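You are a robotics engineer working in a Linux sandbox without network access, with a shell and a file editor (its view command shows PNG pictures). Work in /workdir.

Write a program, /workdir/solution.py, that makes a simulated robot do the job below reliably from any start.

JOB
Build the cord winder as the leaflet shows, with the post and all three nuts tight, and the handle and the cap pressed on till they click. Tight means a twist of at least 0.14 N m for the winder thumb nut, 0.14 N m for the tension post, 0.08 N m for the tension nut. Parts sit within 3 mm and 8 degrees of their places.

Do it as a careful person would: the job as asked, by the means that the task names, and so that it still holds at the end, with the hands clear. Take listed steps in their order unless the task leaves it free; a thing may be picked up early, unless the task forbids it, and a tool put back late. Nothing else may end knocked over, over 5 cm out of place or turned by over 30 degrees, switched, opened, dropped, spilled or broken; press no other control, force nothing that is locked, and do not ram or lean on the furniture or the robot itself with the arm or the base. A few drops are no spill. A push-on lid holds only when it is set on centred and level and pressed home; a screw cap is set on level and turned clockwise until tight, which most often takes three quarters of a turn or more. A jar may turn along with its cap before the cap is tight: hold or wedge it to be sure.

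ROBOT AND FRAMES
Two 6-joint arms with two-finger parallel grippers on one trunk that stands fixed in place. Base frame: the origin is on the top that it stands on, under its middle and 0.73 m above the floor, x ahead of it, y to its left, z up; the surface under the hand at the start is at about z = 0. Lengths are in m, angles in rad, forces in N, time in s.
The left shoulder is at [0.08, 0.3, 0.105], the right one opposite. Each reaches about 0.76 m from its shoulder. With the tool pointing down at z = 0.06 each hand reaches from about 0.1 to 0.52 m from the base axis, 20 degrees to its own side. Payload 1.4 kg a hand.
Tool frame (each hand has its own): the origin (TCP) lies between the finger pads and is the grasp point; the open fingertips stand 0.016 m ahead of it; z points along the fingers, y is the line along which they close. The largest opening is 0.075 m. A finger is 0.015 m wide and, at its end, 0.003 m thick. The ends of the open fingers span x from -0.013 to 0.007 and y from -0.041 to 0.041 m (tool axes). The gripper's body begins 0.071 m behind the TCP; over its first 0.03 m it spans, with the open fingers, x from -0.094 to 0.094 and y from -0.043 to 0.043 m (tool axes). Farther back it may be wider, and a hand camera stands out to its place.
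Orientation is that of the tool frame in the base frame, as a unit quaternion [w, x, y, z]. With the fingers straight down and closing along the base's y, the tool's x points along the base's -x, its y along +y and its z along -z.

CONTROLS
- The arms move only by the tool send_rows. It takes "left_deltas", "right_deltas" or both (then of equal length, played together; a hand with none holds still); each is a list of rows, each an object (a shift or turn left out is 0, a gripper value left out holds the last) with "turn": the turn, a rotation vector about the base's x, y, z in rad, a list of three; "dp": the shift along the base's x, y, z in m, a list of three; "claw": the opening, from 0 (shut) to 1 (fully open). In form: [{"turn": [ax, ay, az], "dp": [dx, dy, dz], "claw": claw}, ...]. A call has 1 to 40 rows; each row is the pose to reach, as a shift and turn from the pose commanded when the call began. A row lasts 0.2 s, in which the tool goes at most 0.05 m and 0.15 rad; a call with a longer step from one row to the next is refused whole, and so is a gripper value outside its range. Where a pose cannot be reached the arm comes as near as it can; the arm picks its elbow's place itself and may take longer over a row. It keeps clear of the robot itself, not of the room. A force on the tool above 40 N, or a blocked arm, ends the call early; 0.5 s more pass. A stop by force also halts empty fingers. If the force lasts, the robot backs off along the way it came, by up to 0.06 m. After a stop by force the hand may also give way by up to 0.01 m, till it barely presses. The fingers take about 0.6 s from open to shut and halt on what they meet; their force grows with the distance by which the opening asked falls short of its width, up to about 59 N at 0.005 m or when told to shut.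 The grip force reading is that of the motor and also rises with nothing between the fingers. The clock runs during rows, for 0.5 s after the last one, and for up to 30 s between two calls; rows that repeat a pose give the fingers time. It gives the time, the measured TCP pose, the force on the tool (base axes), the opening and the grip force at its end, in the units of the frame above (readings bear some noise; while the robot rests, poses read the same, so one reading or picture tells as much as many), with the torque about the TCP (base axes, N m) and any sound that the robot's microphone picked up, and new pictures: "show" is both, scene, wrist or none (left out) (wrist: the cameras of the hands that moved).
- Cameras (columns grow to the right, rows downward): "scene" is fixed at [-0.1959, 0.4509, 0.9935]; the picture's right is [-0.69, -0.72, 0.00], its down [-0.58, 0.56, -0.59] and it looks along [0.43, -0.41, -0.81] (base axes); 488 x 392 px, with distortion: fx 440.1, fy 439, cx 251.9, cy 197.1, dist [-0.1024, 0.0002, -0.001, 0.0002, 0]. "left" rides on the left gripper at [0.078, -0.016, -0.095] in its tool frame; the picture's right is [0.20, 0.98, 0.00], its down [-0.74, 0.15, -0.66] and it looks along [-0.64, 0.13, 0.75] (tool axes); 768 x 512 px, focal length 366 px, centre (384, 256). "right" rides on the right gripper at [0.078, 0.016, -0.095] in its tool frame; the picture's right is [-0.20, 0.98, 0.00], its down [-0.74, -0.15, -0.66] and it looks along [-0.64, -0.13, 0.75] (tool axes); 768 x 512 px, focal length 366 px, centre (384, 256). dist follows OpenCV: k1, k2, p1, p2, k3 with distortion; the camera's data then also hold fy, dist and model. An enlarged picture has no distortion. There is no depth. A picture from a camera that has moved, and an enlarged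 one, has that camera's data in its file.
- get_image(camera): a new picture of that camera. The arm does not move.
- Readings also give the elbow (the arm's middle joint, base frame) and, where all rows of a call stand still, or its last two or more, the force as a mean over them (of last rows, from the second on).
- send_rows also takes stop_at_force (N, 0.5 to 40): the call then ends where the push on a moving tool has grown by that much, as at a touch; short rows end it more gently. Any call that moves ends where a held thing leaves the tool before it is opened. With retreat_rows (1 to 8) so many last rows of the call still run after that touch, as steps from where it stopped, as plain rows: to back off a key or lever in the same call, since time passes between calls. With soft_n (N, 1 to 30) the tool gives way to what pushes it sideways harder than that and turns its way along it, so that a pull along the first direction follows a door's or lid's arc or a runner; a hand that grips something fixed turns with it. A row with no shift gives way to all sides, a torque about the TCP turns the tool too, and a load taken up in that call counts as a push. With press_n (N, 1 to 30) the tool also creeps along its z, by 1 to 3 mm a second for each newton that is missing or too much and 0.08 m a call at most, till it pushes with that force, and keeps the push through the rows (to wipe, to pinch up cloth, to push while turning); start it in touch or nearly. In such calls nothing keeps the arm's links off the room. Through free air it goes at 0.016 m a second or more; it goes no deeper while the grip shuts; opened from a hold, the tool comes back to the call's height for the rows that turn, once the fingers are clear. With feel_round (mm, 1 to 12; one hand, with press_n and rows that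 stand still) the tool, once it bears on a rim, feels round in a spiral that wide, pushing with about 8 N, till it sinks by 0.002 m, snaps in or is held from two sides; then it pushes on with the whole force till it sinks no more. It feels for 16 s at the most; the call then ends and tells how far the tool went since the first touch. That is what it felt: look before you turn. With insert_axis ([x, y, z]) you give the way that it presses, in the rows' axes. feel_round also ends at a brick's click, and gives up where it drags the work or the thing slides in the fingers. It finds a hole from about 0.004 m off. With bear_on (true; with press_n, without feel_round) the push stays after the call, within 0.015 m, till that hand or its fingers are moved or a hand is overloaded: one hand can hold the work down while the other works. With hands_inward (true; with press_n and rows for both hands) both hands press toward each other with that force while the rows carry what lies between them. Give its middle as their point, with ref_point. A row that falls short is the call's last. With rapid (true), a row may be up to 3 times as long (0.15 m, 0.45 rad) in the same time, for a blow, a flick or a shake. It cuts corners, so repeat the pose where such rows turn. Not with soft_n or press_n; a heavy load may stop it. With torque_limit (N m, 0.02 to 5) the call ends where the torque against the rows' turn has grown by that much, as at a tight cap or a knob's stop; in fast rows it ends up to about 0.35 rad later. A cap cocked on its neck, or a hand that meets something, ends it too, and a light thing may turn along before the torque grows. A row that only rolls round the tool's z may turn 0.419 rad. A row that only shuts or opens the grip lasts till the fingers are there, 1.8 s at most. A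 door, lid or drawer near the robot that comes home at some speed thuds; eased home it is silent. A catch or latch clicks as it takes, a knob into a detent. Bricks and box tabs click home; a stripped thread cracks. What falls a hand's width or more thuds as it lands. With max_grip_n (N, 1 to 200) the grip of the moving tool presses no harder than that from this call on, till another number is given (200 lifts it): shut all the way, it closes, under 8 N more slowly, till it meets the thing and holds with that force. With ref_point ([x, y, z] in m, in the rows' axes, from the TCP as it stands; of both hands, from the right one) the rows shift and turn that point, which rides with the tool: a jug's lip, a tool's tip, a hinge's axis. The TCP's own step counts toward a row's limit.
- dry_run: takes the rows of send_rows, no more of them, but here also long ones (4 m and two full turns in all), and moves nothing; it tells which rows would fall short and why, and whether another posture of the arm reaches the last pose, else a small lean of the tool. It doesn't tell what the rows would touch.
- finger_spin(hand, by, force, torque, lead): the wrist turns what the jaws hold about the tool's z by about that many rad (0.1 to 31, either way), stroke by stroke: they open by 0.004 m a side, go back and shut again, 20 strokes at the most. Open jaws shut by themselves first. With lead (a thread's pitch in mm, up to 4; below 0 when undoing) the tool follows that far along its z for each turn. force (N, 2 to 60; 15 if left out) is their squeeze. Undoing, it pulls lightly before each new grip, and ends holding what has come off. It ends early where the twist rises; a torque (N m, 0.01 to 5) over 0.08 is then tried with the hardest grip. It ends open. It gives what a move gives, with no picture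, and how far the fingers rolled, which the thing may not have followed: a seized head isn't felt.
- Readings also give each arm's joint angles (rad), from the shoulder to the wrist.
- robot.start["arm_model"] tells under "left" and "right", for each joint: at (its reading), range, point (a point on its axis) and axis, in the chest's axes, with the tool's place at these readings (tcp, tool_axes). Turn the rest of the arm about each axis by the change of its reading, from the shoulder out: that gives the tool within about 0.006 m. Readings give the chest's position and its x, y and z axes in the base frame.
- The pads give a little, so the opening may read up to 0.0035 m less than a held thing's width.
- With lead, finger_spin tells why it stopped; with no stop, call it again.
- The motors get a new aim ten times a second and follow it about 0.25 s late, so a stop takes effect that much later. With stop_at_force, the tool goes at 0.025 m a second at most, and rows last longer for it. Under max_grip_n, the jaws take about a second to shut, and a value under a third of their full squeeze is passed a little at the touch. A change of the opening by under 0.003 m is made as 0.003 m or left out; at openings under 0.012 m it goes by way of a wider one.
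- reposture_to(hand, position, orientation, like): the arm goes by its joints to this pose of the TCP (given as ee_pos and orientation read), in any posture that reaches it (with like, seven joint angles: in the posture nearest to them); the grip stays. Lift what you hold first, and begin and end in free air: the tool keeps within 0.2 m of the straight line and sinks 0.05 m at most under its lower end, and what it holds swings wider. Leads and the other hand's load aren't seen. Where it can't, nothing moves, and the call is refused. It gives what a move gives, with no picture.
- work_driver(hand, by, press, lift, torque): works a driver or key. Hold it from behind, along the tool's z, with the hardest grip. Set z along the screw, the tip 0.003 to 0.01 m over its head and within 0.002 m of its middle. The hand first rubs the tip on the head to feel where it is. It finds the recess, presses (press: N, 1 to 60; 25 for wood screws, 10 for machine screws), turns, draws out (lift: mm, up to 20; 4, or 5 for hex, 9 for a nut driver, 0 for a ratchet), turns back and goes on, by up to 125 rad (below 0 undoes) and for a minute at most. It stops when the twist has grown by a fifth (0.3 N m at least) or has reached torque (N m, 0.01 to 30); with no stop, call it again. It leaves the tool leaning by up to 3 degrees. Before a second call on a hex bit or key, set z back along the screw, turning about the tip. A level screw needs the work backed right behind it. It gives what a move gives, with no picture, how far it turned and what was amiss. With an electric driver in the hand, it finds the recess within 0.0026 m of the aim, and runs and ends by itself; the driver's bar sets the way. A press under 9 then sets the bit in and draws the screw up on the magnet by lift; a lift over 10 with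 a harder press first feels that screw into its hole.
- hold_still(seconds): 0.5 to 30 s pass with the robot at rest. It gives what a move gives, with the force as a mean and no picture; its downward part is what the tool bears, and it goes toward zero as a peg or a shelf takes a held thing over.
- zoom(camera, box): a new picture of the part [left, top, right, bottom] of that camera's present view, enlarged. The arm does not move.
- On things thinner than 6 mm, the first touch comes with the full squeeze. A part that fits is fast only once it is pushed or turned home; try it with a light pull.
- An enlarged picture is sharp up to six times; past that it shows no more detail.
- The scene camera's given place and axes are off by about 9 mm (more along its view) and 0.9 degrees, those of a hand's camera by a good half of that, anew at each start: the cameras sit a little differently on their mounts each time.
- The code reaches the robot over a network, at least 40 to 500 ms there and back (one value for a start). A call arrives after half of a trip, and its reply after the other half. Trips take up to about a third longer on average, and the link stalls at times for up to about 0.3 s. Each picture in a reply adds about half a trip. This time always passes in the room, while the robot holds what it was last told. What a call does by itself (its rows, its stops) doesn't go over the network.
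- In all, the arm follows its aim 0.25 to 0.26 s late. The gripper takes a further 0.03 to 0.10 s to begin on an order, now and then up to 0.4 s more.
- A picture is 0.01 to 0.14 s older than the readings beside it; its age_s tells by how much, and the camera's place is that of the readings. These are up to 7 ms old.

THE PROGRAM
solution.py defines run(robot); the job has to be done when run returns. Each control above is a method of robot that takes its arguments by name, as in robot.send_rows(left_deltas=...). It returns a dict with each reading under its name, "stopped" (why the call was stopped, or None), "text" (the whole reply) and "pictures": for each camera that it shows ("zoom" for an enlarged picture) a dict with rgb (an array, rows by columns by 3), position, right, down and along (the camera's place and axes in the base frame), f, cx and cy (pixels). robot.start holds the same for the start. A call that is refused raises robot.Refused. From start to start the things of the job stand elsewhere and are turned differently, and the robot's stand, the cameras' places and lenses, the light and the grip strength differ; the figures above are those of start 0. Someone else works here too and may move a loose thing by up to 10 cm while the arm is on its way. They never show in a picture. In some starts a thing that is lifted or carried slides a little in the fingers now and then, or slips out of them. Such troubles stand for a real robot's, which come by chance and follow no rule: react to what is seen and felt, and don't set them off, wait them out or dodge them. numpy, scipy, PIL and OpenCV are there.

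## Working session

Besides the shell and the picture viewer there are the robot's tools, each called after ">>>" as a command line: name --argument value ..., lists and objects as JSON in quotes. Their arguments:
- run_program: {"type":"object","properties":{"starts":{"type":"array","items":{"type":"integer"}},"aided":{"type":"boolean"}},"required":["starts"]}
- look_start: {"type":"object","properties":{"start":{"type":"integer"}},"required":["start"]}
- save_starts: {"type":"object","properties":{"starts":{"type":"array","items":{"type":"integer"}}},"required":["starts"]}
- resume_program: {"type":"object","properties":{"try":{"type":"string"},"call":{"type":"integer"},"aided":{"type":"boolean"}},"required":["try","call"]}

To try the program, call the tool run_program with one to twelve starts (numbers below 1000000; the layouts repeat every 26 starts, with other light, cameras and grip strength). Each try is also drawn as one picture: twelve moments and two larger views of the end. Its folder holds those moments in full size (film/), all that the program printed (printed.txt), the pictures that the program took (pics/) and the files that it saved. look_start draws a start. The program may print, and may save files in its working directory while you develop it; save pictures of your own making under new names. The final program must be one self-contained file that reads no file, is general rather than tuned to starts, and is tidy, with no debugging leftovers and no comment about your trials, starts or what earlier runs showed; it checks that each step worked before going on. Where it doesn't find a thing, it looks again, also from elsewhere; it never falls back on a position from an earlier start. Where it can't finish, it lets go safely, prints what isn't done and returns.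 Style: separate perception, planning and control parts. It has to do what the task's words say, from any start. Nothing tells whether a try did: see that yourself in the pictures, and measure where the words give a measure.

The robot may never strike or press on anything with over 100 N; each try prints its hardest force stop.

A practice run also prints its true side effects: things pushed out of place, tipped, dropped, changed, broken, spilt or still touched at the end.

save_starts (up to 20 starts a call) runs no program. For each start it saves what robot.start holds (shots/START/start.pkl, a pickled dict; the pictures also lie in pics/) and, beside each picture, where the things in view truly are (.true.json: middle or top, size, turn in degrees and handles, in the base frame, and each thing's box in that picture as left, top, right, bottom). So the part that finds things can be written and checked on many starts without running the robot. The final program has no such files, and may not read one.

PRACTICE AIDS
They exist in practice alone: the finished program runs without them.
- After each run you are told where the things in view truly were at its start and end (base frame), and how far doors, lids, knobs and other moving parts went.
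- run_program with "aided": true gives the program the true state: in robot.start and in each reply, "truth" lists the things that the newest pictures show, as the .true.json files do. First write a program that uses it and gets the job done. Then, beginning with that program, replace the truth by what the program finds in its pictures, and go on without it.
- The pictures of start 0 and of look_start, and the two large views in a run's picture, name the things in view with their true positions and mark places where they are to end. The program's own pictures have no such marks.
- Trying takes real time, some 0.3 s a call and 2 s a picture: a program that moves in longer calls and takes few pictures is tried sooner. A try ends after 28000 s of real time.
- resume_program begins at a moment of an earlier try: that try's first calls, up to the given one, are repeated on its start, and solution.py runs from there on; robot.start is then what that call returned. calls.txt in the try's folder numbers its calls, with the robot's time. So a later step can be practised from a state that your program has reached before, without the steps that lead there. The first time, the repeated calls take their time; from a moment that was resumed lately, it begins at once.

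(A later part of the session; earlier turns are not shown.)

```bash
cd /workdir && cat src/d_picture.py src/e_calibration.py
```

```text
# ======================================================================================
# Perception: pictures and fitting shapes to them
# ======================================================================================

class Picture:
    """A pinhole picture with its colour gradients."""

    CHANNELS = np.array([[0.33, 0.34, 0.33], [1.0, -1.0, 0.0], [0.4, 0.4, -0.8]], np.float32)
    TONES = np.array([[0.33, 0.34, 0.33], [1.0, -1.0, 0.0], [0.5, 0.5, -1.0]], np.float32)

    def __init__(self, data):
        self.rgb = data["rgb"]
        self.height, self.width = self.rgb.shape[:2]
        self.f, self.centre = data["f"], np.array([data["cx"], data["cy"]]) - 0.5
        axes = np.array([data["right"], data["down"], data["along"]]).T
        self.read_pose = pose(data["position"], Rotation.from_matrix(axes).as_matrix())
        self.bounds = np.array([[0.0, 0.0], [self.width - 1, self.height - 1]])

    def window(self, middle, half_width, scale):
        """A square cut-out, rescaled; what lies outside the picture repeats its border."""
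        part = copy.copy(self)
        side = int(2 * half_width * scale) + 1
        corner = np.asarray(middle) - half_width
        source = self.rgb if scale > 0.7 else cv2.GaussianBlur(self.rgb, (0, 0), 0.4 / scale)
        part.rgb = cv2.warpAffine(source, np.c_[np.eye(2), -corner] * scale, (side, side), borderMode=cv2.BORDER_REPLICATE)
        part.height = part.width = side
        part.f, part.centre = self.f * scale, (self.centre - corner) * scale
        part.bounds = np.clip((self.bounds - corner) * scale, 0, side - 1)
        return part

    def around(self, point, radius, pitch):
        """The window that shows what lies within a radius of a point (camera's axes), with pitch metres to a pixel."""
        per_metre = self.f / max(point[2], 0.03)
        half_width = radius * per_metre * min(np.linalg.norm(point) / max(point[2], 0.03), 1.5)
        return self.window(self.project(point), half_width, min(1 / (pitch * per_metre), 2.5))

    def project(self, points):
        return self.f * points[..., :2] / np.maximum(points[..., 2:], 1e-3) + self.centre

    def rays(self, pixels):
        flat = (np.asarray(pixels, float) - self.centre) / self.f
        return np.concatenate([flat, np.ones_like(flat[..., :1])], -1)

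    def contains(self, pixels, border=0):
        return ((pixels >= self.bounds[0] + border) & (pixels <= self.bounds[1] - border)).all(-1)

    def paint(self, mask, mesh, T):
        """Fill in the mesh's outline."""
        seen = apply(T, mesh.vertices)
        quads = mesh.quads[mesh.facing(inv(T)[:3, 3])]
        corners = np.round(np.clip(self.project(seen), -2e4, 2e4) * 4).astype(np.int32)
        for quad in quads[(seen[quads, 2] > 0.005).all(1)]:
            cv2.fillConvexPoly(mask, corners[quad], 1, shift=2)
        return mask

    def tones(self):
        """Lightness, redness and warmth of each pixel, as logarithms."""
        return cv2.transform(np.log(cv2.GaussianBlur(self.rgb.astype(np.float32), (0, 0), 0.8) + 5), self.TONES)

    @functools.lru_cache(2)
    def gradients(self, blur):
        """The gradients of brightness and two colour differences along columns and rows, in units of the grain."""
        smooth = cv2.GaussianBlur(cv2.transform(self.rgb.astype(np.float32), self.CHANNELS), (0, 0), blur)
        dx, dy = (cv2.Sobel(smooth, cv2.CV_32F, *order, scale=1 / 8) for order in ((1, 0), (0, 1)))
        grain = np.median(np.abs(dx[::4, ::4]), axis=(0, 1)) * 1.5 + 0.15 / blur
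        return dx / grain, dy / grain

    @functools.lru_cache(1)
    def edge_maps(self):
        """For eight directions of the normal, how surely each pixel lies on such an edge."""
        dx, dy = self.gradients(1.0)
        xx, xy, yy = (np.einsum("ijk,ijk->ij", a, b) for a, b in ((dx, dx), (dx, dy), (dy, dy)))
        sure = 1 / (xx + yy + 25) / (xx + yy + 1e-6)
        return [sure * np.maximum((xx - yy) * np.float32(np.cos(a)) + 2 * xy * np.float32(np.sin(a)), 0) ** 2 for a in full_circle(8)]

    def edge_strength(self, pixels, normals, blur):
        """How strong an edge with the given normal is at each of the pixels (rows: normals)."""
        dx, dy = (sample(g, pixels) for g in self.gradients(blur))
        nx, ny = normals.astype(np.float32).T[:, :, None, None]
        across = np.sqrt(((dx * nx + dy * ny) ** 2).sum(-1))
        along = np.sqrt(((dx * ny - dy * nx) ** 2).sum(-1))
        return np.maximum(across - along, 0)


def sample(image, pixels):
    pixels = np.ascontiguousarray(pixels, np.float32)
    flat = pixels.ndim == 2
    values = cv2.remap(image, pixels[None] if flat else pixels, None, cv2.INTER_LINEAR, borderMode=cv2.BORDER_REPLICATE)
    return values[0] if flat else values


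def direction_bins(normals):
    return np.round(azimuth(normals) * 8 / np.pi).astype(int) % 8


class Edges:
    """The edge points of a mesh that a picture should show; poses are in the camera's axes."""

    def __init__(self, picture, mesh, T, others=(), count=400):
        eye = inv(T)[:3, 3]
        points, directions, spacing = mesh.edge_points(eye, count)
        seen = apply(T, points)
        keep = ~mesh.hides(eye, points)
        self.unhidden = max(keep.sum(), 1)
        keep &= (seen[:, 2] > 0.02) & picture.contains(picture.project(seen), 3)
        for other, place in others:
            back = inv(place)
            keep[keep] = ~other.hides(back[:3, 3], apply(back, seen[keep]))
        self.keep = keep
        self.picture, self.mesh = picture, mesh
        self.points, self.directions, self.length = points[keep], directions[keep], spacing * keep.sum()

    def __len__(self):
        return len(self.points)

    def drawn(self, T):
        """Pixels, and normals that point away from the front face."""
        seen = apply(T, self.points)
        pixels = self.picture.project(seen)
        tangent = unit(self.picture.project(seen + 1e-4 * self.directions @ T[:3, :3].T) - pixels)
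        return pixels, np.c_[-tangent[:, 1], tangent[:, 0]]

    def jacobian(self, T, normals):
        """How each point moves along its normal with a step of the pose."""
        seen = apply(T, self.points)
        pull = np.c_[normals, -np.einsum("ij,ij->i", normals, seen[:, :2]) / seen[:, 2]] * self.picture.f / seen[:, 2:]
        return np.hstack([pull, np.cross(seen - T[:3, 3], pull)])

    def search(self, T, reach):
        """For each point the offset to the likeliest edge along its normal, and how sure that edge is."""
        pixels, normals = self.drawn(T)
        blur = 1.0 if reach < 7 else 1.6
        spacing = max(0.5, reach / 16)
        steps = np.arange(-reach - spacing, reach + 1.5 * spacing, spacing)
        strength = self.picture.edge_strength(pixels[:, None] + steps[:, None] * normals[:, None], normals, blur)
        before, middle, after = strength[:, :-2], strength[:, 1:-1], strength[:, 2:]
        merit = (middle > before) * (middle >= after) * np.log1p((middle / 3) ** 2) * np.exp(-1.5 * (steps[1:-1] / reach) ** 2)
        rows, best = np.arange(len(pixels)), merit.argmax(1)
        before, middle, after = before[rows, best], middle[rows, best], after[rows, best]
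        offsets = steps[1 + best] + spacing * np.clip(0.5 * (after - before) / np.maximum(2 * middle - before - after, 1e-6), -0.5, 0.5)
        sureness = (merit[rows, best] > 0) * middle ** 3 / (middle ** 3 + 4 ** 3)
        return offsets, sureness, normals


class Fit:
    """A mesh's pose in the camera's axes, with the information that the picture gave.

    support: the share of its edges that were found; visible: the share of them that is in view.
    evidence: the length of the edges found, less that of the edges missed, by which rival fits are compared."""

    def __init__(self, T, information, support, visible, length):
        self.pose, self.information, self.support, self.visible = T, information, support, visible
        self.evidence = (support - 0.33) * length


def fit_edges(picture, mesh, T, prior, spread, others=(), reaches=(10, 6, 4, 2.5, 2), count=400):
    """Refine the pose T. The prior pose holds with the covariance spread (of a step of six numbers)."""
    firmness = np.linalg.inv(spread)
    edges = None
    for turn, reach in enumerate(reaches):
        if turn % 2 == 0:
            edges = Edges(picture, mesh, T, others, count)
        if len(edges) < 8:
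            return Fit(T, np.zeros((6, 6)), 0.0, 0.0, 0.0)
        offsets, sureness, normals = edges.search(T, reach)
        J = edges.jacobian(T, normals)
        scale, away, step = max(0.3 * reach, 0.6), difference(T, prior), np.zeros(6)
        worth = min(1.0, 40 / len(edges)) / scale ** 2
        for _ in range(5):
            agreement = sureness / (1 + ((offsets - J @ step) / scale) ** 2) ** 1.5
            information = (J.T * agreement) @ J * worth
            step = np.linalg.solve(information + firmness, J.T @ (agreement * offsets) * worth - firmness @ away)
        T = nudged(T, step)
    support = (sureness * (np.abs(offsets - J @ step) < 1.2)).mean()
    return Fit(T, information, support, len(edges) / edges.unhidden, edges.length)


def slide_search(picture, mesh, T, radius, others=(), count=160):
    """Slide the mesh's edges over the picture by up to radius pixels. Gives the best score and its pose."""
    edges = Edges(picture, mesh, T, others, count)
    if len(edges) < 12:
        return 0.0, T
    pixels, normals = edges.drawn(T)
    maps, side = picture.edge_maps(), 2 * radius + 1
    score = np.zeros((side, side), np.float32)
    for (u, v), k in zip(np.round(pixels).astype(int) - radius, direction_bins(normals)):
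        patch = maps[k][max(v, 0):v + side, max(u, 0):u + side]
        score[max(-v, 0):, max(-u, 0):][:patch.shape[0], :patch.shape[1]] += patch
    _, best, _, place = cv2.minMaxLoc(score)
    middle = apply(T, mesh.centre)
    aim = picture.rays(picture.project(middle) + np.array(place) - radius)
    return best / len(edges), turned(T, swing_between(middle, aim), about=np.zeros(3))


# ======================================================================================
# Perception: where the hands truly are
# ======================================================================================

class TrueArm:
    """The true hand and camera of one arm for given readings.

    Its errors: six joint offsets, six amounts of play, four of sag, a step of the base and a step of the hand."""

    PLAY = np.array([3.3, 1.2, 1.2, 1.2, 1.2, 1.2]) * 1e-3
    SPREAD = np.r_[[1.8 * DEG] * 6, [1.2e-3] * 6, [0.5 * DEG] * 4,
                   [3 * MM] * 3, [0.7 * DEG] * 3, [2.5 * MM] * 3, [0.8 * DEG] * 3]

    def __init__(self, side, start):
        self.side, self.kinematics = side, Kinematics(side, start)
        read_hand = self.kinematics.forward(self.kinematics.from_reply(start))
        self.mount = self.read_mount = inv(read_hand) @ Picture(start["pictures"][side]).read_pose
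        self.set_errors(np.zeros(len(self.SPREAD)))

    def set_errors(self, errors):
        self.errors = errors
        self.offsets, self.play, self.sag = errors[:6], self.PLAY + errors[6:12], errors[12:16]
        self.base = shifted(turned(np.eye(4), errors[19:22], self.kinematics.origin), errors[16:19])
        self.tool = nudged(np.eye(4), errors[22:])

    @staticmethod
    def loads(q):
        """Rough shares of the arm's weight on the shoulder, elbow, pitch and swing joints."""
        fore = q[..., 1] + q[..., 2]
        return np.stack([np.sin(q[..., 1]) + np.cos(fore) - 1, np.cos(fore) - 1,
                         np.sin(fore + q[..., 3]), np.sin(q[..., 4])], -1)

    def bend(self, q, lag=0.0):
        """True less read joint angles; lag tells, from -1 to 1, at which end of its play each joint is."""
        bend = np.zeros(q.shape) + self.offsets + self.play * lag
        bend[..., 1:5] += self.sag * self.loads(q)
        return bend

    def links(self, q, lag=0.0):
        return self.base @ self.kinematics.links(q + self.bend(q, lag))

    def hand(self, q, lag=0.0):
        return self.links(q, lag)[..., 5, :, :] @ self.kinematics.TOOL @ self.tool

    def camera(self, q, lag=0.0):
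        return self.hand(q, lag) @ self.mount

    def solve(self, T):
        """The readings at which the hand truly has the poses T."""
        q = self.kinematics.inverse(inv(self.base) @ T @ inv(self.tool))
        return q - self.bend(q - self.offsets)

    def sensitivity(self, q, lag, point):
        """The step of a point that rides with the hand for a change of each error; the first six are the joints'."""
        joints = self.kinematics.jacobian(q + self.bend(q, lag), apply(inv(self.base), point))
        joints = np.kron(np.eye(2), self.base[:3, :3]) @ joints
        hand = self.hand(q, lag)
        return np.hstack([joints, joints * lag, joints[:, 1:5] * self.loads(q), carry(point - self.kinematics.origin),
                          carry(point - hand[:3, 3]) @ np.kron(np.eye(2), hand[:3, :3])])


class Calibration:
    """Both arms' errors and the plate's place, from sightings of the plate and of things that lie level."""

    JOINT_NOISE, STEP_NOISE = 1.2e-3, spread_of(0.25 * MM, 1e-3)

    def __init__(self, start):
        self.arms = {side: TrueArm(side, start) for side in ("right", "left")}
        count = len(TrueArm.SPREAD)
        self.slots = {side: slice(3 + i * count, 3 + (i + 1) * count) for i, side in enumerate(self.arms)}
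        self.firmness = np.diag(np.r_[1.0, 1.0, 1.0, TrueArm.SPREAD, TrueArm.SPREAD] ** -2.0)
        self.state, self.covariance = np.zeros(3 + 2 * count), np.linalg.inv(self.firmness)
        self.mean, self.plate, self.sightings, self.anchored = self.state.copy(), None, [], False

    def add(self, view, fit, level=None):
        """Take in a sighting: of the plate, or of a thing whose frame lies level at that height."""
        if self.plate is None:
            first = view.camera @ fit.pose
            self.mean[:3] = self.state[:3] = *first[:2, 3], azimuth(first[:3, 0])
        self.sightings.append((view.side, view.q, view.lag, fit, level))
        for _ in range(2):
            self.improve()
        if self.anchored:
            self.anchor()

    def anchor(self):
        """Fix the plate's place, so that the world's frame stays as it is, and sum up the sightings so far."""
        self.firmness = np.linalg.inv(self.covariance)
        self.firmness[:3, :3] += np.eye(3) * (not self.anchored) * 1e10
        self.covariance, self.mean = np.linalg.inv(self.firmness), self.state.copy()
        self.sightings, self.anchored = [], True

    def improve(self):
        normal, pull = self.firmness.copy(), self.firmness @ (self.mean - self.state)
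        for side, q, lag, fit, level in self.sightings:
            camera = self.arms[side].camera(q, lag)
            seen = camera @ fit.pose
            place = upright(*self.state[:2], 0, self.state[2]) if level is None else upright(*seen[:2, 3], level, azimuth(seen[:3, 0]))
            J, noise = self.linearised(side, q, lag, seen[:3, 3])
            information = in_axes(camera[:3, :3], fit.information)
            weight = np.linalg.solve(np.eye(6) + information @ noise, information)
            if level is not None:
                free = weight[:, [0, 1, 5]]
                weight = weight - free @ np.linalg.solve(free[[0, 1, 5]] + np.eye(3), free.T)
                J[:, :3] = 0
            miss = difference(seen, place)
            if self.plate is not None:
                leeway = np.linalg.solve(np.eye(6) + weight @ J @ self.covariance @ J.T, weight)
                weight = weight / (1 + miss @ leeway @ miss / 30)
            normal += J.T @ weight @ J
            pull -= J.T @ weight @ miss
        self.covariance = np.linalg.inv(normal)
        self.state = self.state + self.covariance @ pull
        self.plate = upright(*self.state[:2], 0, self.state[2])
        for side, arm in self.arms.items():
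            arm.set_errors(self.state[self.slots[side]])

    def linearised(self, side, q, lag, point):
        """How a point seen by a hand moves against the plate with the state, and what no state explains."""
        J = np.zeros((6, len(self.state)))
        J[:, self.slots[side]] = sensitivity = self.arms[side].sensitivity(q, lag, point)
        J[:, :3] = -carry(point - [*self.state[:2], 0])[:, [0, 1, 5]]
        return J, sensitivity[:, :6] @ sensitivity[:, :6].T * self.JOINT_NOISE ** 2 + self.STEP_NOISE

    def gain(self, side, q):
        """How much a sighting of the plate at these readings would tell."""
        J, noise = self.linearised(side, q, 0.0, self.plate[:3, 3])
        return np.linalg.slogdet(np.eye(6) + np.linalg.solve(noise + spread_of(0.5 * MM, 0.2 * DEG), J @ self.covariance @ J.T))[1]

    def doubt(self, view, point):
        """The covariance, in the camera's axes, of the pose in which a thing at the point will be seen."""
        J, noise = self.linearised(view.side, view.q, view.lag, point)
        return in_axes(view.camera[:3, :3].T, J @ self.covariance @ J.T + noise)


class View:
    """A wide picture from a hand, with the readings at which it was taken."""

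    def __init__(self, true_arm, q, lag, gap, picture):
        self.arm, self.side, self.q, self.lag, self.gap, self.picture = true_arm, true_arm.side, q, lag, gap, picture
        self.fingers, self.palm = hand_meshes(round(gap, 4), self.side)

    @property
    def camera(self):
        return self.arm.camera(self.q, self.lag)

    @property
    def hand_parts(self):
        """The meshes of the hand with their poses in the camera's axes."""
        return [(mesh, inv(self.arm.mount)) for mesh in (self.fingers, self.palm)]

    def hand_mask(self, picture, border):
        mask = np.zeros((picture.height, picture.width), np.uint8)
        for mesh, T in self.hand_parts:
            picture.paint(mask, mesh, T)
        return cv2.dilate(mask, np.ones((2 * border + 1,) * 2)) > 0

    def from_above(self, image, grid, z=0.0):
        """An image of this view's size, laid on the level z; zero where it does not reach."""
        camera = inv(self.camera)
        K = np.array([[self.picture.f, 0, self.picture.centre[0]], [0, self.picture.f, self.picture.centre[1]], [0, 0, 1]])
        H = K @ np.c_[camera[:3, 1] * grid.pitch, camera[:3, 0] * grid.pitch, apply(camera, [*grid.corner, z])]
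        laid = cv2.warpPerspective(image, H, grid.shape[::-1], flags=cv2.INTER_LINEAR | cv2.WARP_INVERSE_MAP)
        laid[grid.x * camera[2, 0] + grid.y * camera[2, 1] + z * camera[2, 2] + camera[2, 3] < 0.05] = 0
        return laid

    def pixels(self, points):
        return self.picture.project(apply(inv(self.camera), points))

    def on_level(self, pixels, z):
        camera = self.camera
        rays = self.picture.rays(pixels) @ camera[:3, :3].T
        return camera[:3, 3] + rays * (z - camera[2, 3]) / np.minimum(rays[..., 2:], -1e-3)


def fit_mount(views):
    """Where a camera sits on its hand, from the fingers' edges in several of its views."""
    prior, spread = inv(views[0].arm.read_mount), spread_of([4 * MM, 4 * MM, 9 * MM], 0.5 * DEG)
    hinge = carry(prior[:3, 3])
    spread = hinge @ spread @ hinge.T

    def refit(view, T, reaches):
        return fit_edges(view.picture, view.fingers, T, prior, spread, [(view.palm, T)], reaches)

    shifts = lattice(*(np.arange(-span, span + 0.1, pitch) * MM for span, pitch in ((12, 1), (12, 1), (27, 2))))
    guesses = []
    for view in views:
        edges = Edges(view.picture, view.fingers, prior, [(view.palm, prior)], 120)
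        maps = [cv2.blur(cv2.dilate(m, np.ones((3, 3))), (5, 5)) for m in view.picture.edge_maps()]
        score = sum(sample(maps[k], view.picture.project(point + shifts))
                    for point, k in zip(apply(prior, edges.points), direction_bins(edges.drawn(prior)[1])))
        guesses += [refit(view, shifted(prior, shifts[i]), (8, 6, 4, 2.5)).pose for i in np.argsort(-score)[[0, 4]]]
    best = max(guesses, key=lambda T: sum(refit(view, T, (2,)).support for view in views))
    fits = [refit(view, best, (5, 3, 2, 2)) for view in views]
    information = sum(fit.information for fit in fits) + np.linalg.inv(spread)
    pull = sum((fit.information + np.linalg.inv(spread) / len(fits)) @ difference(fit.pose, best) for fit in fits)
    return inv(nudged(best, np.linalg.solve(information, pull))), np.mean([fit.support for fit in fits])
```

```bash
cd /workdir && cat src/f_finding.py
```

```text
# ======================================================================================
# Perception: finding the fixtures and the parts
# ======================================================================================

SEARCH_GRID = Grid(5 * MM)


class Thing:
    """A shape at a place in the world; a part has a kind, too."""

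    def __init__(self, mesh, T, kind=None):
        self.mesh, self.pose, self.kind = mesh, T, kind

    @property
    def middle(self):
        return apply(self.pose, self.mesh.centre)


def hiding(view, things, point, radius):
    """The hand and the things that may hide something within a radius of a point, with their poses in the camera's axes."""
    eye, back = view.camera[:3, 3], inv(view.camera)
    sight = np.linspace(point, eye, 24)
    near = [thing for thing in things if thing.mesh.distance(apply(inv(thing.pose), sight)).min() < radius + 8 * MM]
    return view.hand_parts + [(thing.mesh, back @ thing.pose) for thing in near]


def tone_slopes(view, weights, z):
    """Seen from above, which way a mix of the tones rises at each cell, with a length of at most one."""
    clear = ~view.hand_mask(view.picture, 8)
    tone = view.from_above(cv2.blur(view.picture.tones() @ np.float32(weights), (3, 3)), SEARCH_GRID, z)
    known = cv2.erode(view.from_above(clear.astype(np.float32), SEARCH_GRID, z), np.ones((5, 5))) > 0.99
    slopes = np.array(np.gradient(cv2.GaussianBlur(tone, (0, 0), 1.2)))
    return slopes / np.sqrt((slopes ** 2).sum(0) + 0.02 ** 2) * known, known


def outline_search(views, sides, weights, z, yaws, count):
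    """The likeliest level poses of a thing whose sides, each two ends and a weight, have more of a tone to their left."""
    slopes, known = (sum(part) for part in zip(*(tone_slopes(view, weights, z) for view in views)))
    slopes = (slopes / np.maximum(known, 1)).astype(np.float32)
    points = np.vstack([np.linspace(a, b, int(np.linalg.norm(np.subtract(b, a)) / 2)) * MM for a, b, _ in sides])
    lefts = np.vstack([np.tile(weight * unit([a[1] - b[1], b[0] - a[0]]), (int(np.linalg.norm(np.subtract(b, a)) / 2), 1))
                       for a, b, weight in sides])
    half = int(np.linalg.norm(points, axis=1).max() / SEARCH_GRID.pitch) + 2
    found = []
    for yaw in yaws:
        R = rot(yaw * EZ)[:2, :2]
        kernels = np.zeros((2 * half + 1, 2 * half + 1, 2), np.float32)
        np.add.at(kernels, tuple(np.round(points @ R.T / SEARCH_GRID.pitch).astype(int).T + half), lefts @ R.T)
        score = sum(cv2.filter2D(slopes[i], -1, kernels[..., i], borderType=cv2.BORDER_CONSTANT) for i in range(2))
        cell = np.unravel_index(score.argmax(), score.shape)
        found.append((score[cell] / len(points), upright(SEARCH_GRID.x[cell], SEARCH_GRID.y[cell], 0, yaw)))
    return sorted(found, key=lambda item: -item[0])[:count]


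def box_sides(half_x, half_y):
    corners = [(half_x, half_y), (-half_x, half_y), (-half_x, -half_y), (half_x, -half_y)]
    return [(corners[i - 1], corners[i], 1) for i in range(4)]


def fit_in_view(view, mesh, place, spread, reaches, picture=None, others=(), count=400):
    """Fit a mesh that is thought to be at a place in the world; spread is in the camera's axes."""
    T = inv(view.camera) @ place
    return fit_edges(picture or view.picture, mesh, T, T, spread, [*view.hand_parts, *others], reaches, count)


def find_plate(view):
    """The plate's fit in a view whose pose may be off by some degrees, or None."""
    spread = in_axes(view.camera[:3, :3].T, spread_of(20 * MM, 4 * DEG))
    middle = pose([-PLATE.centre[0], 0, 0])
    places = outline_search([view], box_sides(142.7, 47.9), [0, 0, -1], PLATE_TOP * MM, np.arange(0, 180, 4) * DEG, 2)
    fits = [fit_in_view(view, PLATE, place @ upright(0, 0, 0, turn) @ middle, spread, (16, 12, 8, 5, 3, 2, 2), count=600)
            for score, place in places for turn in (0, np.pi) if score > 0.2]
    return max((fit for fit in fits if fit.support > 0.55 and fit.visible > 0.5),
               key=lambda fit: fit.support * fit.visible, default=None)


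def sight_plate(calibration, view, others=()):
    """Improve the calibration with the plate's edges in a view. Tells whether they were found."""
    plate = calibration.plate
    doubt = None if plate is None else calibration.doubt(view, plate[:3, 3])
    if doubt is None or np.trace(doubt[:3, :3]) > (9 * MM) ** 2:
        fit = find_plate(view)
        if fit is not None and plate is not None:
            miss = difference(fit.pose, inv(view.camera) @ plate)
            fit = fit if miss @ np.linalg.solve(doubt + spread_of(4 * MM, DEG), miss) < 40 else None
    else:
        pixels = 3 * np.sqrt(np.trace(doubt[:2, :2])) * view.picture.f / np.linalg.norm(plate[:3, 3] - view.camera[:3, 3])
        reaches = np.geomspace(np.clip(pixels, 5, 18), 2, 5)
        fit = fit_in_view(view, PLATE, plate, 9 * doubt, reaches, others=others, count=800)
    if fit is None or fit.support < 0.5 or fit.visible < 0.15:
        return False
    calibration.add(view, fit)
    return True


def find_board(views):
    """The board's pose, or None."""
    best, most = None, 0.0
    for score, place in outline_search(views, box_sides(92.3, 112.7), [0, 1, 1], BOARD_TOP * MM, np.arange(0, 180, 4) * DEG, 3):
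        for view in sorted(views, key=lambda view: np.linalg.norm(view.pixels(place[:3, 3]) - view.picture.centre))[:3]:
            spread = in_axes(view.camera[:3, :3].T, spread_of([10 * MM, 10 * MM, 3 * MM], [0.5 * DEG, 0.5 * DEG, 4 * DEG]))
            fits = [fit_in_view(view, BOARD, place @ upright(0, 0, 0, turn), spread, (12, 8, 5, 3, 2, 2), count=600)
                    for turn in (0, np.pi)]
            fit = max(fits, key=lambda fit: fit.support)
            if score > 0.15 and fit.support > 0.4 and fit.visible > 0.6 and fit.support * fit.visible > most:
                best, most = view.camera @ fit.pose, fit.support * fit.visible
    return None if best is None else upright(*best[:2, 3], 0, azimuth(best[:3, 0]))


def find_leaflet(views):
    """The pose of the leaflet's stand, from its white face against the table, or None."""
    rim = np.array([(x, 0, 0, 1) for x in np.linspace(-195, 195, 14)]
                   + [(side * 211, y, -side, 0) for side in (1, -1) for y in np.linspace(20, 160, 5)])
    images = [(view, view.picture.tones() @ np.float32([1, 0, -2]), view.hand_mask(view.picture, 8)) for view in views]

    def scores(places, offset):
        poses = hinged(twist(EZ), places[:, 2])
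        poses[:, :2, 3] = places[:, :2]
        pairs = np.vstack([np.c_[rim[:, :2] + sign * offset * rim[:, 2:], np.zeros(len(rim))] for sign in (1, -1)]) * MM
        points = apply_each(poses @ LEAFLET_FACE, pairs).astype(np.float32)
        total, count = 0.0, 1e-3
        for view, whiteness, hand in images:
            pixels = view.pixels(points)
            u, v = np.clip(pixels, 0, view.picture.bounds[1]).astype(int).transpose(2, 0, 1)
            seen = np.logical_and(*np.split(view.picture.contains(pixels) & ~hand[v, u], 2, axis=1))
            total = total + seen * np.tanh(np.subtract(*np.split(whiteness[v, u], 2, axis=1)) / 0.4)
            count = count + seen
        return (total / np.maximum(count, 1)).mean(1)

    found = []
    for yaw in np.arange(-155, -24, 5) * DEG:
        places = lattice(np.arange(0.3, 0.8, 0.02), np.arange(-0.5, 0.5, 0.02), [yaw])
        merit = scores(places, 20)
        found.append((merit.max(), places[merit.argmax()]))
    refined = []
    for _, place in sorted(found, key=lambda item: -item[0])[:4]:
        for offset in (12, 6, 4):
            steps = np.linspace(-1.5, 1.5, 7) * offset
            places = place + lattice(steps * MM, steps * MM, steps * 0.25 * DEG)
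            merit = scores(places, offset)
            place = places[merit.argmax()]
        refined.append((merit.max(), place))
    merit, (x, y, yaw) = max(refined, key=lambda item: item[0])
    return upright(x, y, 0, yaw) if merit > 0.4 else None


def coarse_pitch(mesh):
    return np.clip(mesh.size / 34, 0.25 * MM, 0.9 * MM)


def fit_closely(picture, mesh, T, prior, spread, others):
    """Fit a part whose pose T is right within about two millimetres; all is in the camera's axes."""
    for pitch, reaches in ((coarse_pitch(mesh), (6, 4, 3)), (coarse_pitch(mesh) / 2.4, (5, 3.5, 2.5, 2.5))):
        window = picture.around(apply(T, mesh.centre), mesh.size + 10 * pitch, pitch)
        fit = fit_edges(window, mesh, T, prior, spread, others, reaches, 300)
        T = fit.pose
    return fit


def turns_to_try(kind, T):
    """The turns about the vertical that give a part in the pose T a new look."""
    if abs(T[2, 2]) > 0.98:
        steps = {0: 1, 18: 4, 60: 8, 180: 16, 360: 56}[round(kind.period / DEG)]
        return np.arange(steps) * kind.period / steps
    steps = 2 * int(np.clip(kind.height / MM / 1.8, 8, 40))
    return full_circle(steps)[:steps // 2 if kind.reversible else steps]


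def level_under(things, point):
    """The height of the plate or the board at a point, or else of the table."""
    for mesh, top in ((PLATE, PLATE_TOP), (BOARD, BOARD_TOP)):
        for thing in things:
            if thing.mesh is mesh and mesh.distance(apply(inv(thing.pose), [[*point[:2], 5 * MM]]))[0] < 0:
                return top * MM
    return 0.0


def holders_near(things, kind, point, radius):
    """The poses in which the board's holders near a point keep a part of a kind."""
    poses = [thing.pose @ T for thing in things if thing.mesh is BOARD for held, T in HOLDERS if held is kind]
    return [T for T in poses if np.linalg.norm((T[:3, 3] - point)[:2]) < radius]


def along_sight(view, T, point, rise):
    """T moved along the line of sight through a point till it lies higher by rise."""
    sight = point - view.camera[:3, 3]
    return shifted(T, sight * rise / min(sight[2], -0.02))


def resting_guesses(view, kind, point, things):
    """For each way to rest, the poses that a part could have with its middle on the line of sight through a point."""
    for rest in kind.rests:
        T = shifted(rest, point - apply(rest, kind.mesh.centre))
        raised = along_sight(view, T, point, BOARD_TOP * MM - kind.bottom(T))
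        T = along_sight(view, T, point, level_under(things, apply(raised, kind.mesh.centre)) - kind.bottom(T))
        yield hinged(twist(EZ, apply(T, kind.mesh.centre)), turns_to_try(kind, T)) @ T
    for T in holders_near(things, kind, point, 20 * MM):
        yield [T]


def leaning_guesses(view, kind, point, things):
    """The same for a part that is propped up by something else."""
    for tilt in np.array([16, 32, 48, 70, 110, 132, 148, 164][:4 if kind.reversible else 8]) * DEG:
        T = pose(rotation=rot(tilt * EX))
        T = shifted(T, point - apply(T, kind.mesh.centre))
        T = along_sight(view, T, point, level_under(things, point) - kind.bottom(T))
        yield hinged(twist(EZ, apply(T, kind.mesh.centre)), full_circle(int(8 + 16 * np.sin(tilt)))) @ T


def at_rest(view, kind, T, things):
    """The resting pose that is next to T as the view sees it, or None."""
    down, middle = -T[2, :3], apply(T, kind.mesh.centre)
    holders = [H for H in holders_near(things, kind, middle, 7 * MM) if H[:3, 2] @ T[:3, 2] > 0.9]
    rest = holders[0] if holders else min(kind.rests, key=lambda rest: kind.apart(down, -rest[2, :3]))
    if kind.apart(down, -rest[2, :3]) > 10 * DEG:
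        return None
    face = -rest[2, :3]
    if not kind.sides:
        face = np.r_[unit(down[:2]) * np.linalg.norm(face[:2]), abs(face[2]) * np.sign(down[2]) if kind.reversible else face[2]]
    T = turned(T, swing_between(T[:3, :3] @ face, -EZ), middle)
    raised = along_sight(view, T, middle, BOARD_TOP * MM - kind.bottom(T))
    levels = [kind.bottom(rest)] if holders else [level_under(things, p) for p in (apply(raised, kind.mesh.centre), middle)]
    level = min(levels, key=lambda level: abs(level - kind.bottom(T)))
    return along_sight(view, T, middle, level - kind.bottom(T))


def sunk(kind, T, things):
    """How deep a part would be in the table, the plate or the board."""
    skin = apply(T, kind.skin[:, :3])
    fixtures = [thing for thing in things if thing.mesh in (PLATE, BOARD)]
    return -min([kind.bottom(T)] + [thing.mesh.distance(apply(inv(thing.pose), skin)).min() for thing in fixtures])


def bore_contrast(picture, kind, T):
    """How uneven the end that faces the camera looks, and how squarely it faces it."""
    facing = -T[:3, 2] @ unit(T[:3, 3])
    spots = np.vstack([ring(radius, (facing > 0) * kind.height / MM, 16) for radius in (1, 2.2, 3.4, 5, 6)]) * MM
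    lightness = np.log(sample(cv2.GaussianBlur(picture.rgb, (0, 0), 2), picture.project(apply(T, spots))).sum(-1) + 15.0)
    plane = np.c_[spots[:, :2], np.ones(len(spots))]
    return np.std(lightness - plane @ np.linalg.lstsq(plane, lightness, rcond=None)[0]), facing


def fit_part(view, picture, kind, T, things):
    """Fit a part near a pose in the world, resting on level ground unless the picture says otherwise."""
    back, R = inv(view.camera), view.camera[:3, :3].T
    others = hiding(view, things, apply(T, kind.mesh.centre), kind.mesh.size)
    fit = fit_closely(picture, kind.mesh, back @ T, back @ T, spread_of(8 * MM, 12 * DEG), others)
    fit.evidence -= 0.15 * abs(fit.evidence)
    found = view.camera @ fit.pose
    rest, depth = at_rest(view, kind, found, things), sunk(kind, found, things)
    sunken = depth > 2 * MM
    if rest is None and not sunken:
        return fit
    leeway = 12 * DEG if rest is None else 0.6 * DEG
    rest = along_sight(view, found, apply(found, kind.mesh.centre), depth) if rest is None else rest
    spread = in_axes(R, spread_of([5 * MM, 5 * MM, 0.5 * MM], [leeway, leeway, 10 * DEG]))
    level = fit_closely(picture, kind.mesh, back @ rest, back @ rest, spread, others)
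    level.evidence -= abs(level.evidence) * np.clip((abs(kind.bottom(view.camera @ level.pose) - kind.bottom(rest)) - 2 * MM) / (6 * MM), 0, 1)
    return level if sunken or level.evidence > fit.evidence else fit


def search_part(view, picture, kind, point, radius, things, guesses=resting_guesses):
    """The fits of a part within a radius of a point, the best first."""
    back, mesh, pitch = inv(view.camera), kind.mesh, coarse_pitch(kind.mesh) * 1.3
    window = picture.around(apply(back, point), mesh.size + radius, pitch)
    others = hiding(view, things, point, mesh.size)
    pixels = int(radius * window.f / apply(back, point)[2])
    found = []
    for group in guesses(view, kind, point, things):
        slid = sorted((slide_search(window, mesh, back @ T, pixels, others) for T in group), key=lambda item: -item[0])
        rivals = [item for item in slid if item[1][:3, 2] @ slid[0][1][:3, 2] < 0]
        found += slid[:1 + (len(slid) > 8)] + rivals[:1]
    found.sort(key=lambda item: -item[0])
    fits = [fit_part(view, picture, kind, view.camera @ T, things) for score, T in found[:6] if score >= 0.6 * found[0][0]]
    for fit in fits if kind.blind else ():
        contrast, facing = bore_contrast(picture, kind, fit.pose)
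        if abs(facing) > 0.2 and (contrast > 0.06) != (facing < 0):
            fit.evidence -= 0.6 * abs(fit.evidence)
    return sorted(fits, key=lambda fit: -fit.evidence)


def refit_part(view, picture, part, radius, things):
    """Fit a part that should be within a radius of where it was, and turned much as it was."""
    back, pitch = inv(view.camera), coarse_pitch(part.mesh) * 1.3
    window = picture.around(apply(back, part.middle), part.mesh.size + radius, pitch)
    pixels = int(radius * window.f / apply(back, part.middle)[2])
    _, T = slide_search(window, part.mesh, back @ part.pose, pixels, hiding(view, things, part.middle, part.mesh.size))
    return fit_part(view, picture, part.kind, shifted(part.pose, apply(view.camera @ T, part.mesh.centre) - part.middle), things)


def fit_seated(view, picture, kind, seat, things, play=1.0):
    """Fit a part that should be on the axis of its seat, at about its height and turned in any way."""
    back = inv(view.camera)
    others = hiding(view, things, apply(seat, kind.mesh.centre), kind.mesh.size)
    spread = in_axes(back[:3, :3], spread_of([1.2 * MM, 1.2 * MM, 4 * MM], [play * DEG, play * DEG, 6 * DEG]))
    turns = np.array([0, -6, 6, -12, 12]) * DEG if kind.sides else turns_to_try(kind, seat)
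    guesses = [back @ shifted(T, rise * MM * EZ) for T in spun(seat, turns) for rise in (0, 4, 9)]
    window = picture.around(apply(back @ seat, kind.mesh.centre), kind.mesh.size + 14 * MM, coarse_pitch(kind.mesh) * 1.3)
    slid = sorted(((*slide_search(window, kind.mesh, T, 4, others), T) for T in guesses), key=lambda item: -item[0])
    return max((fit_closely(picture, kind.mesh, T, prior, spread, others) for _, T, prior in slid[:2]), key=lambda fit: fit.support)


def fit_load(view, picture, kind, hand):
    """Fit a part between the fingers, given the pose that the hand should have in the part's frame."""
    to_camera = inv(view.arm.mount)

    def fit_near(prior, shift, turn):
        hinge = carry(prior[:3, 3] - apply(to_camera, Grasp.PAD))
        spread = hinge @ in_axes(to_camera[:3, :3], spread_of([shift, 0.3 * MM, shift], [0.5 * DEG, turn, 0.5 * DEG])) @ hinge.T
        spread += in_axes(prior[:3, :3], spread_of(0, [0, 0, 6 * DEG]))
        return fit_closely(picture, kind.mesh, prior, prior, spread, view.hand_parts)

    fit = fit_near(to_camera @ inv(hand), 1.2 * MM, 2 * DEG)
    window = picture.around(apply(fit.pose, kind.mesh.centre), kind.mesh.size + 14 * MM, coarse_pitch(kind.mesh) * 1.3)
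    slips = [to_camera @ shifted(turned(inv(hand), turn * DEG * EY, Grasp.PAD), [x * MM, 0, z * MM])
             for turn, x, z in lattice([-24, -16, -8, 0, 8, 16, 24], [-4, 0, 4], [0, 4])]
    score, T = max((slide_search(window, kind.mesh, T, 4, view.hand_parts, 100) for T in slips), key=lambda item: item[0])
    slipped = fit_near(T, 3 * MM, 5 * DEG)
    return slipped if slipped.support > fit.support + 0.08 else fit
```

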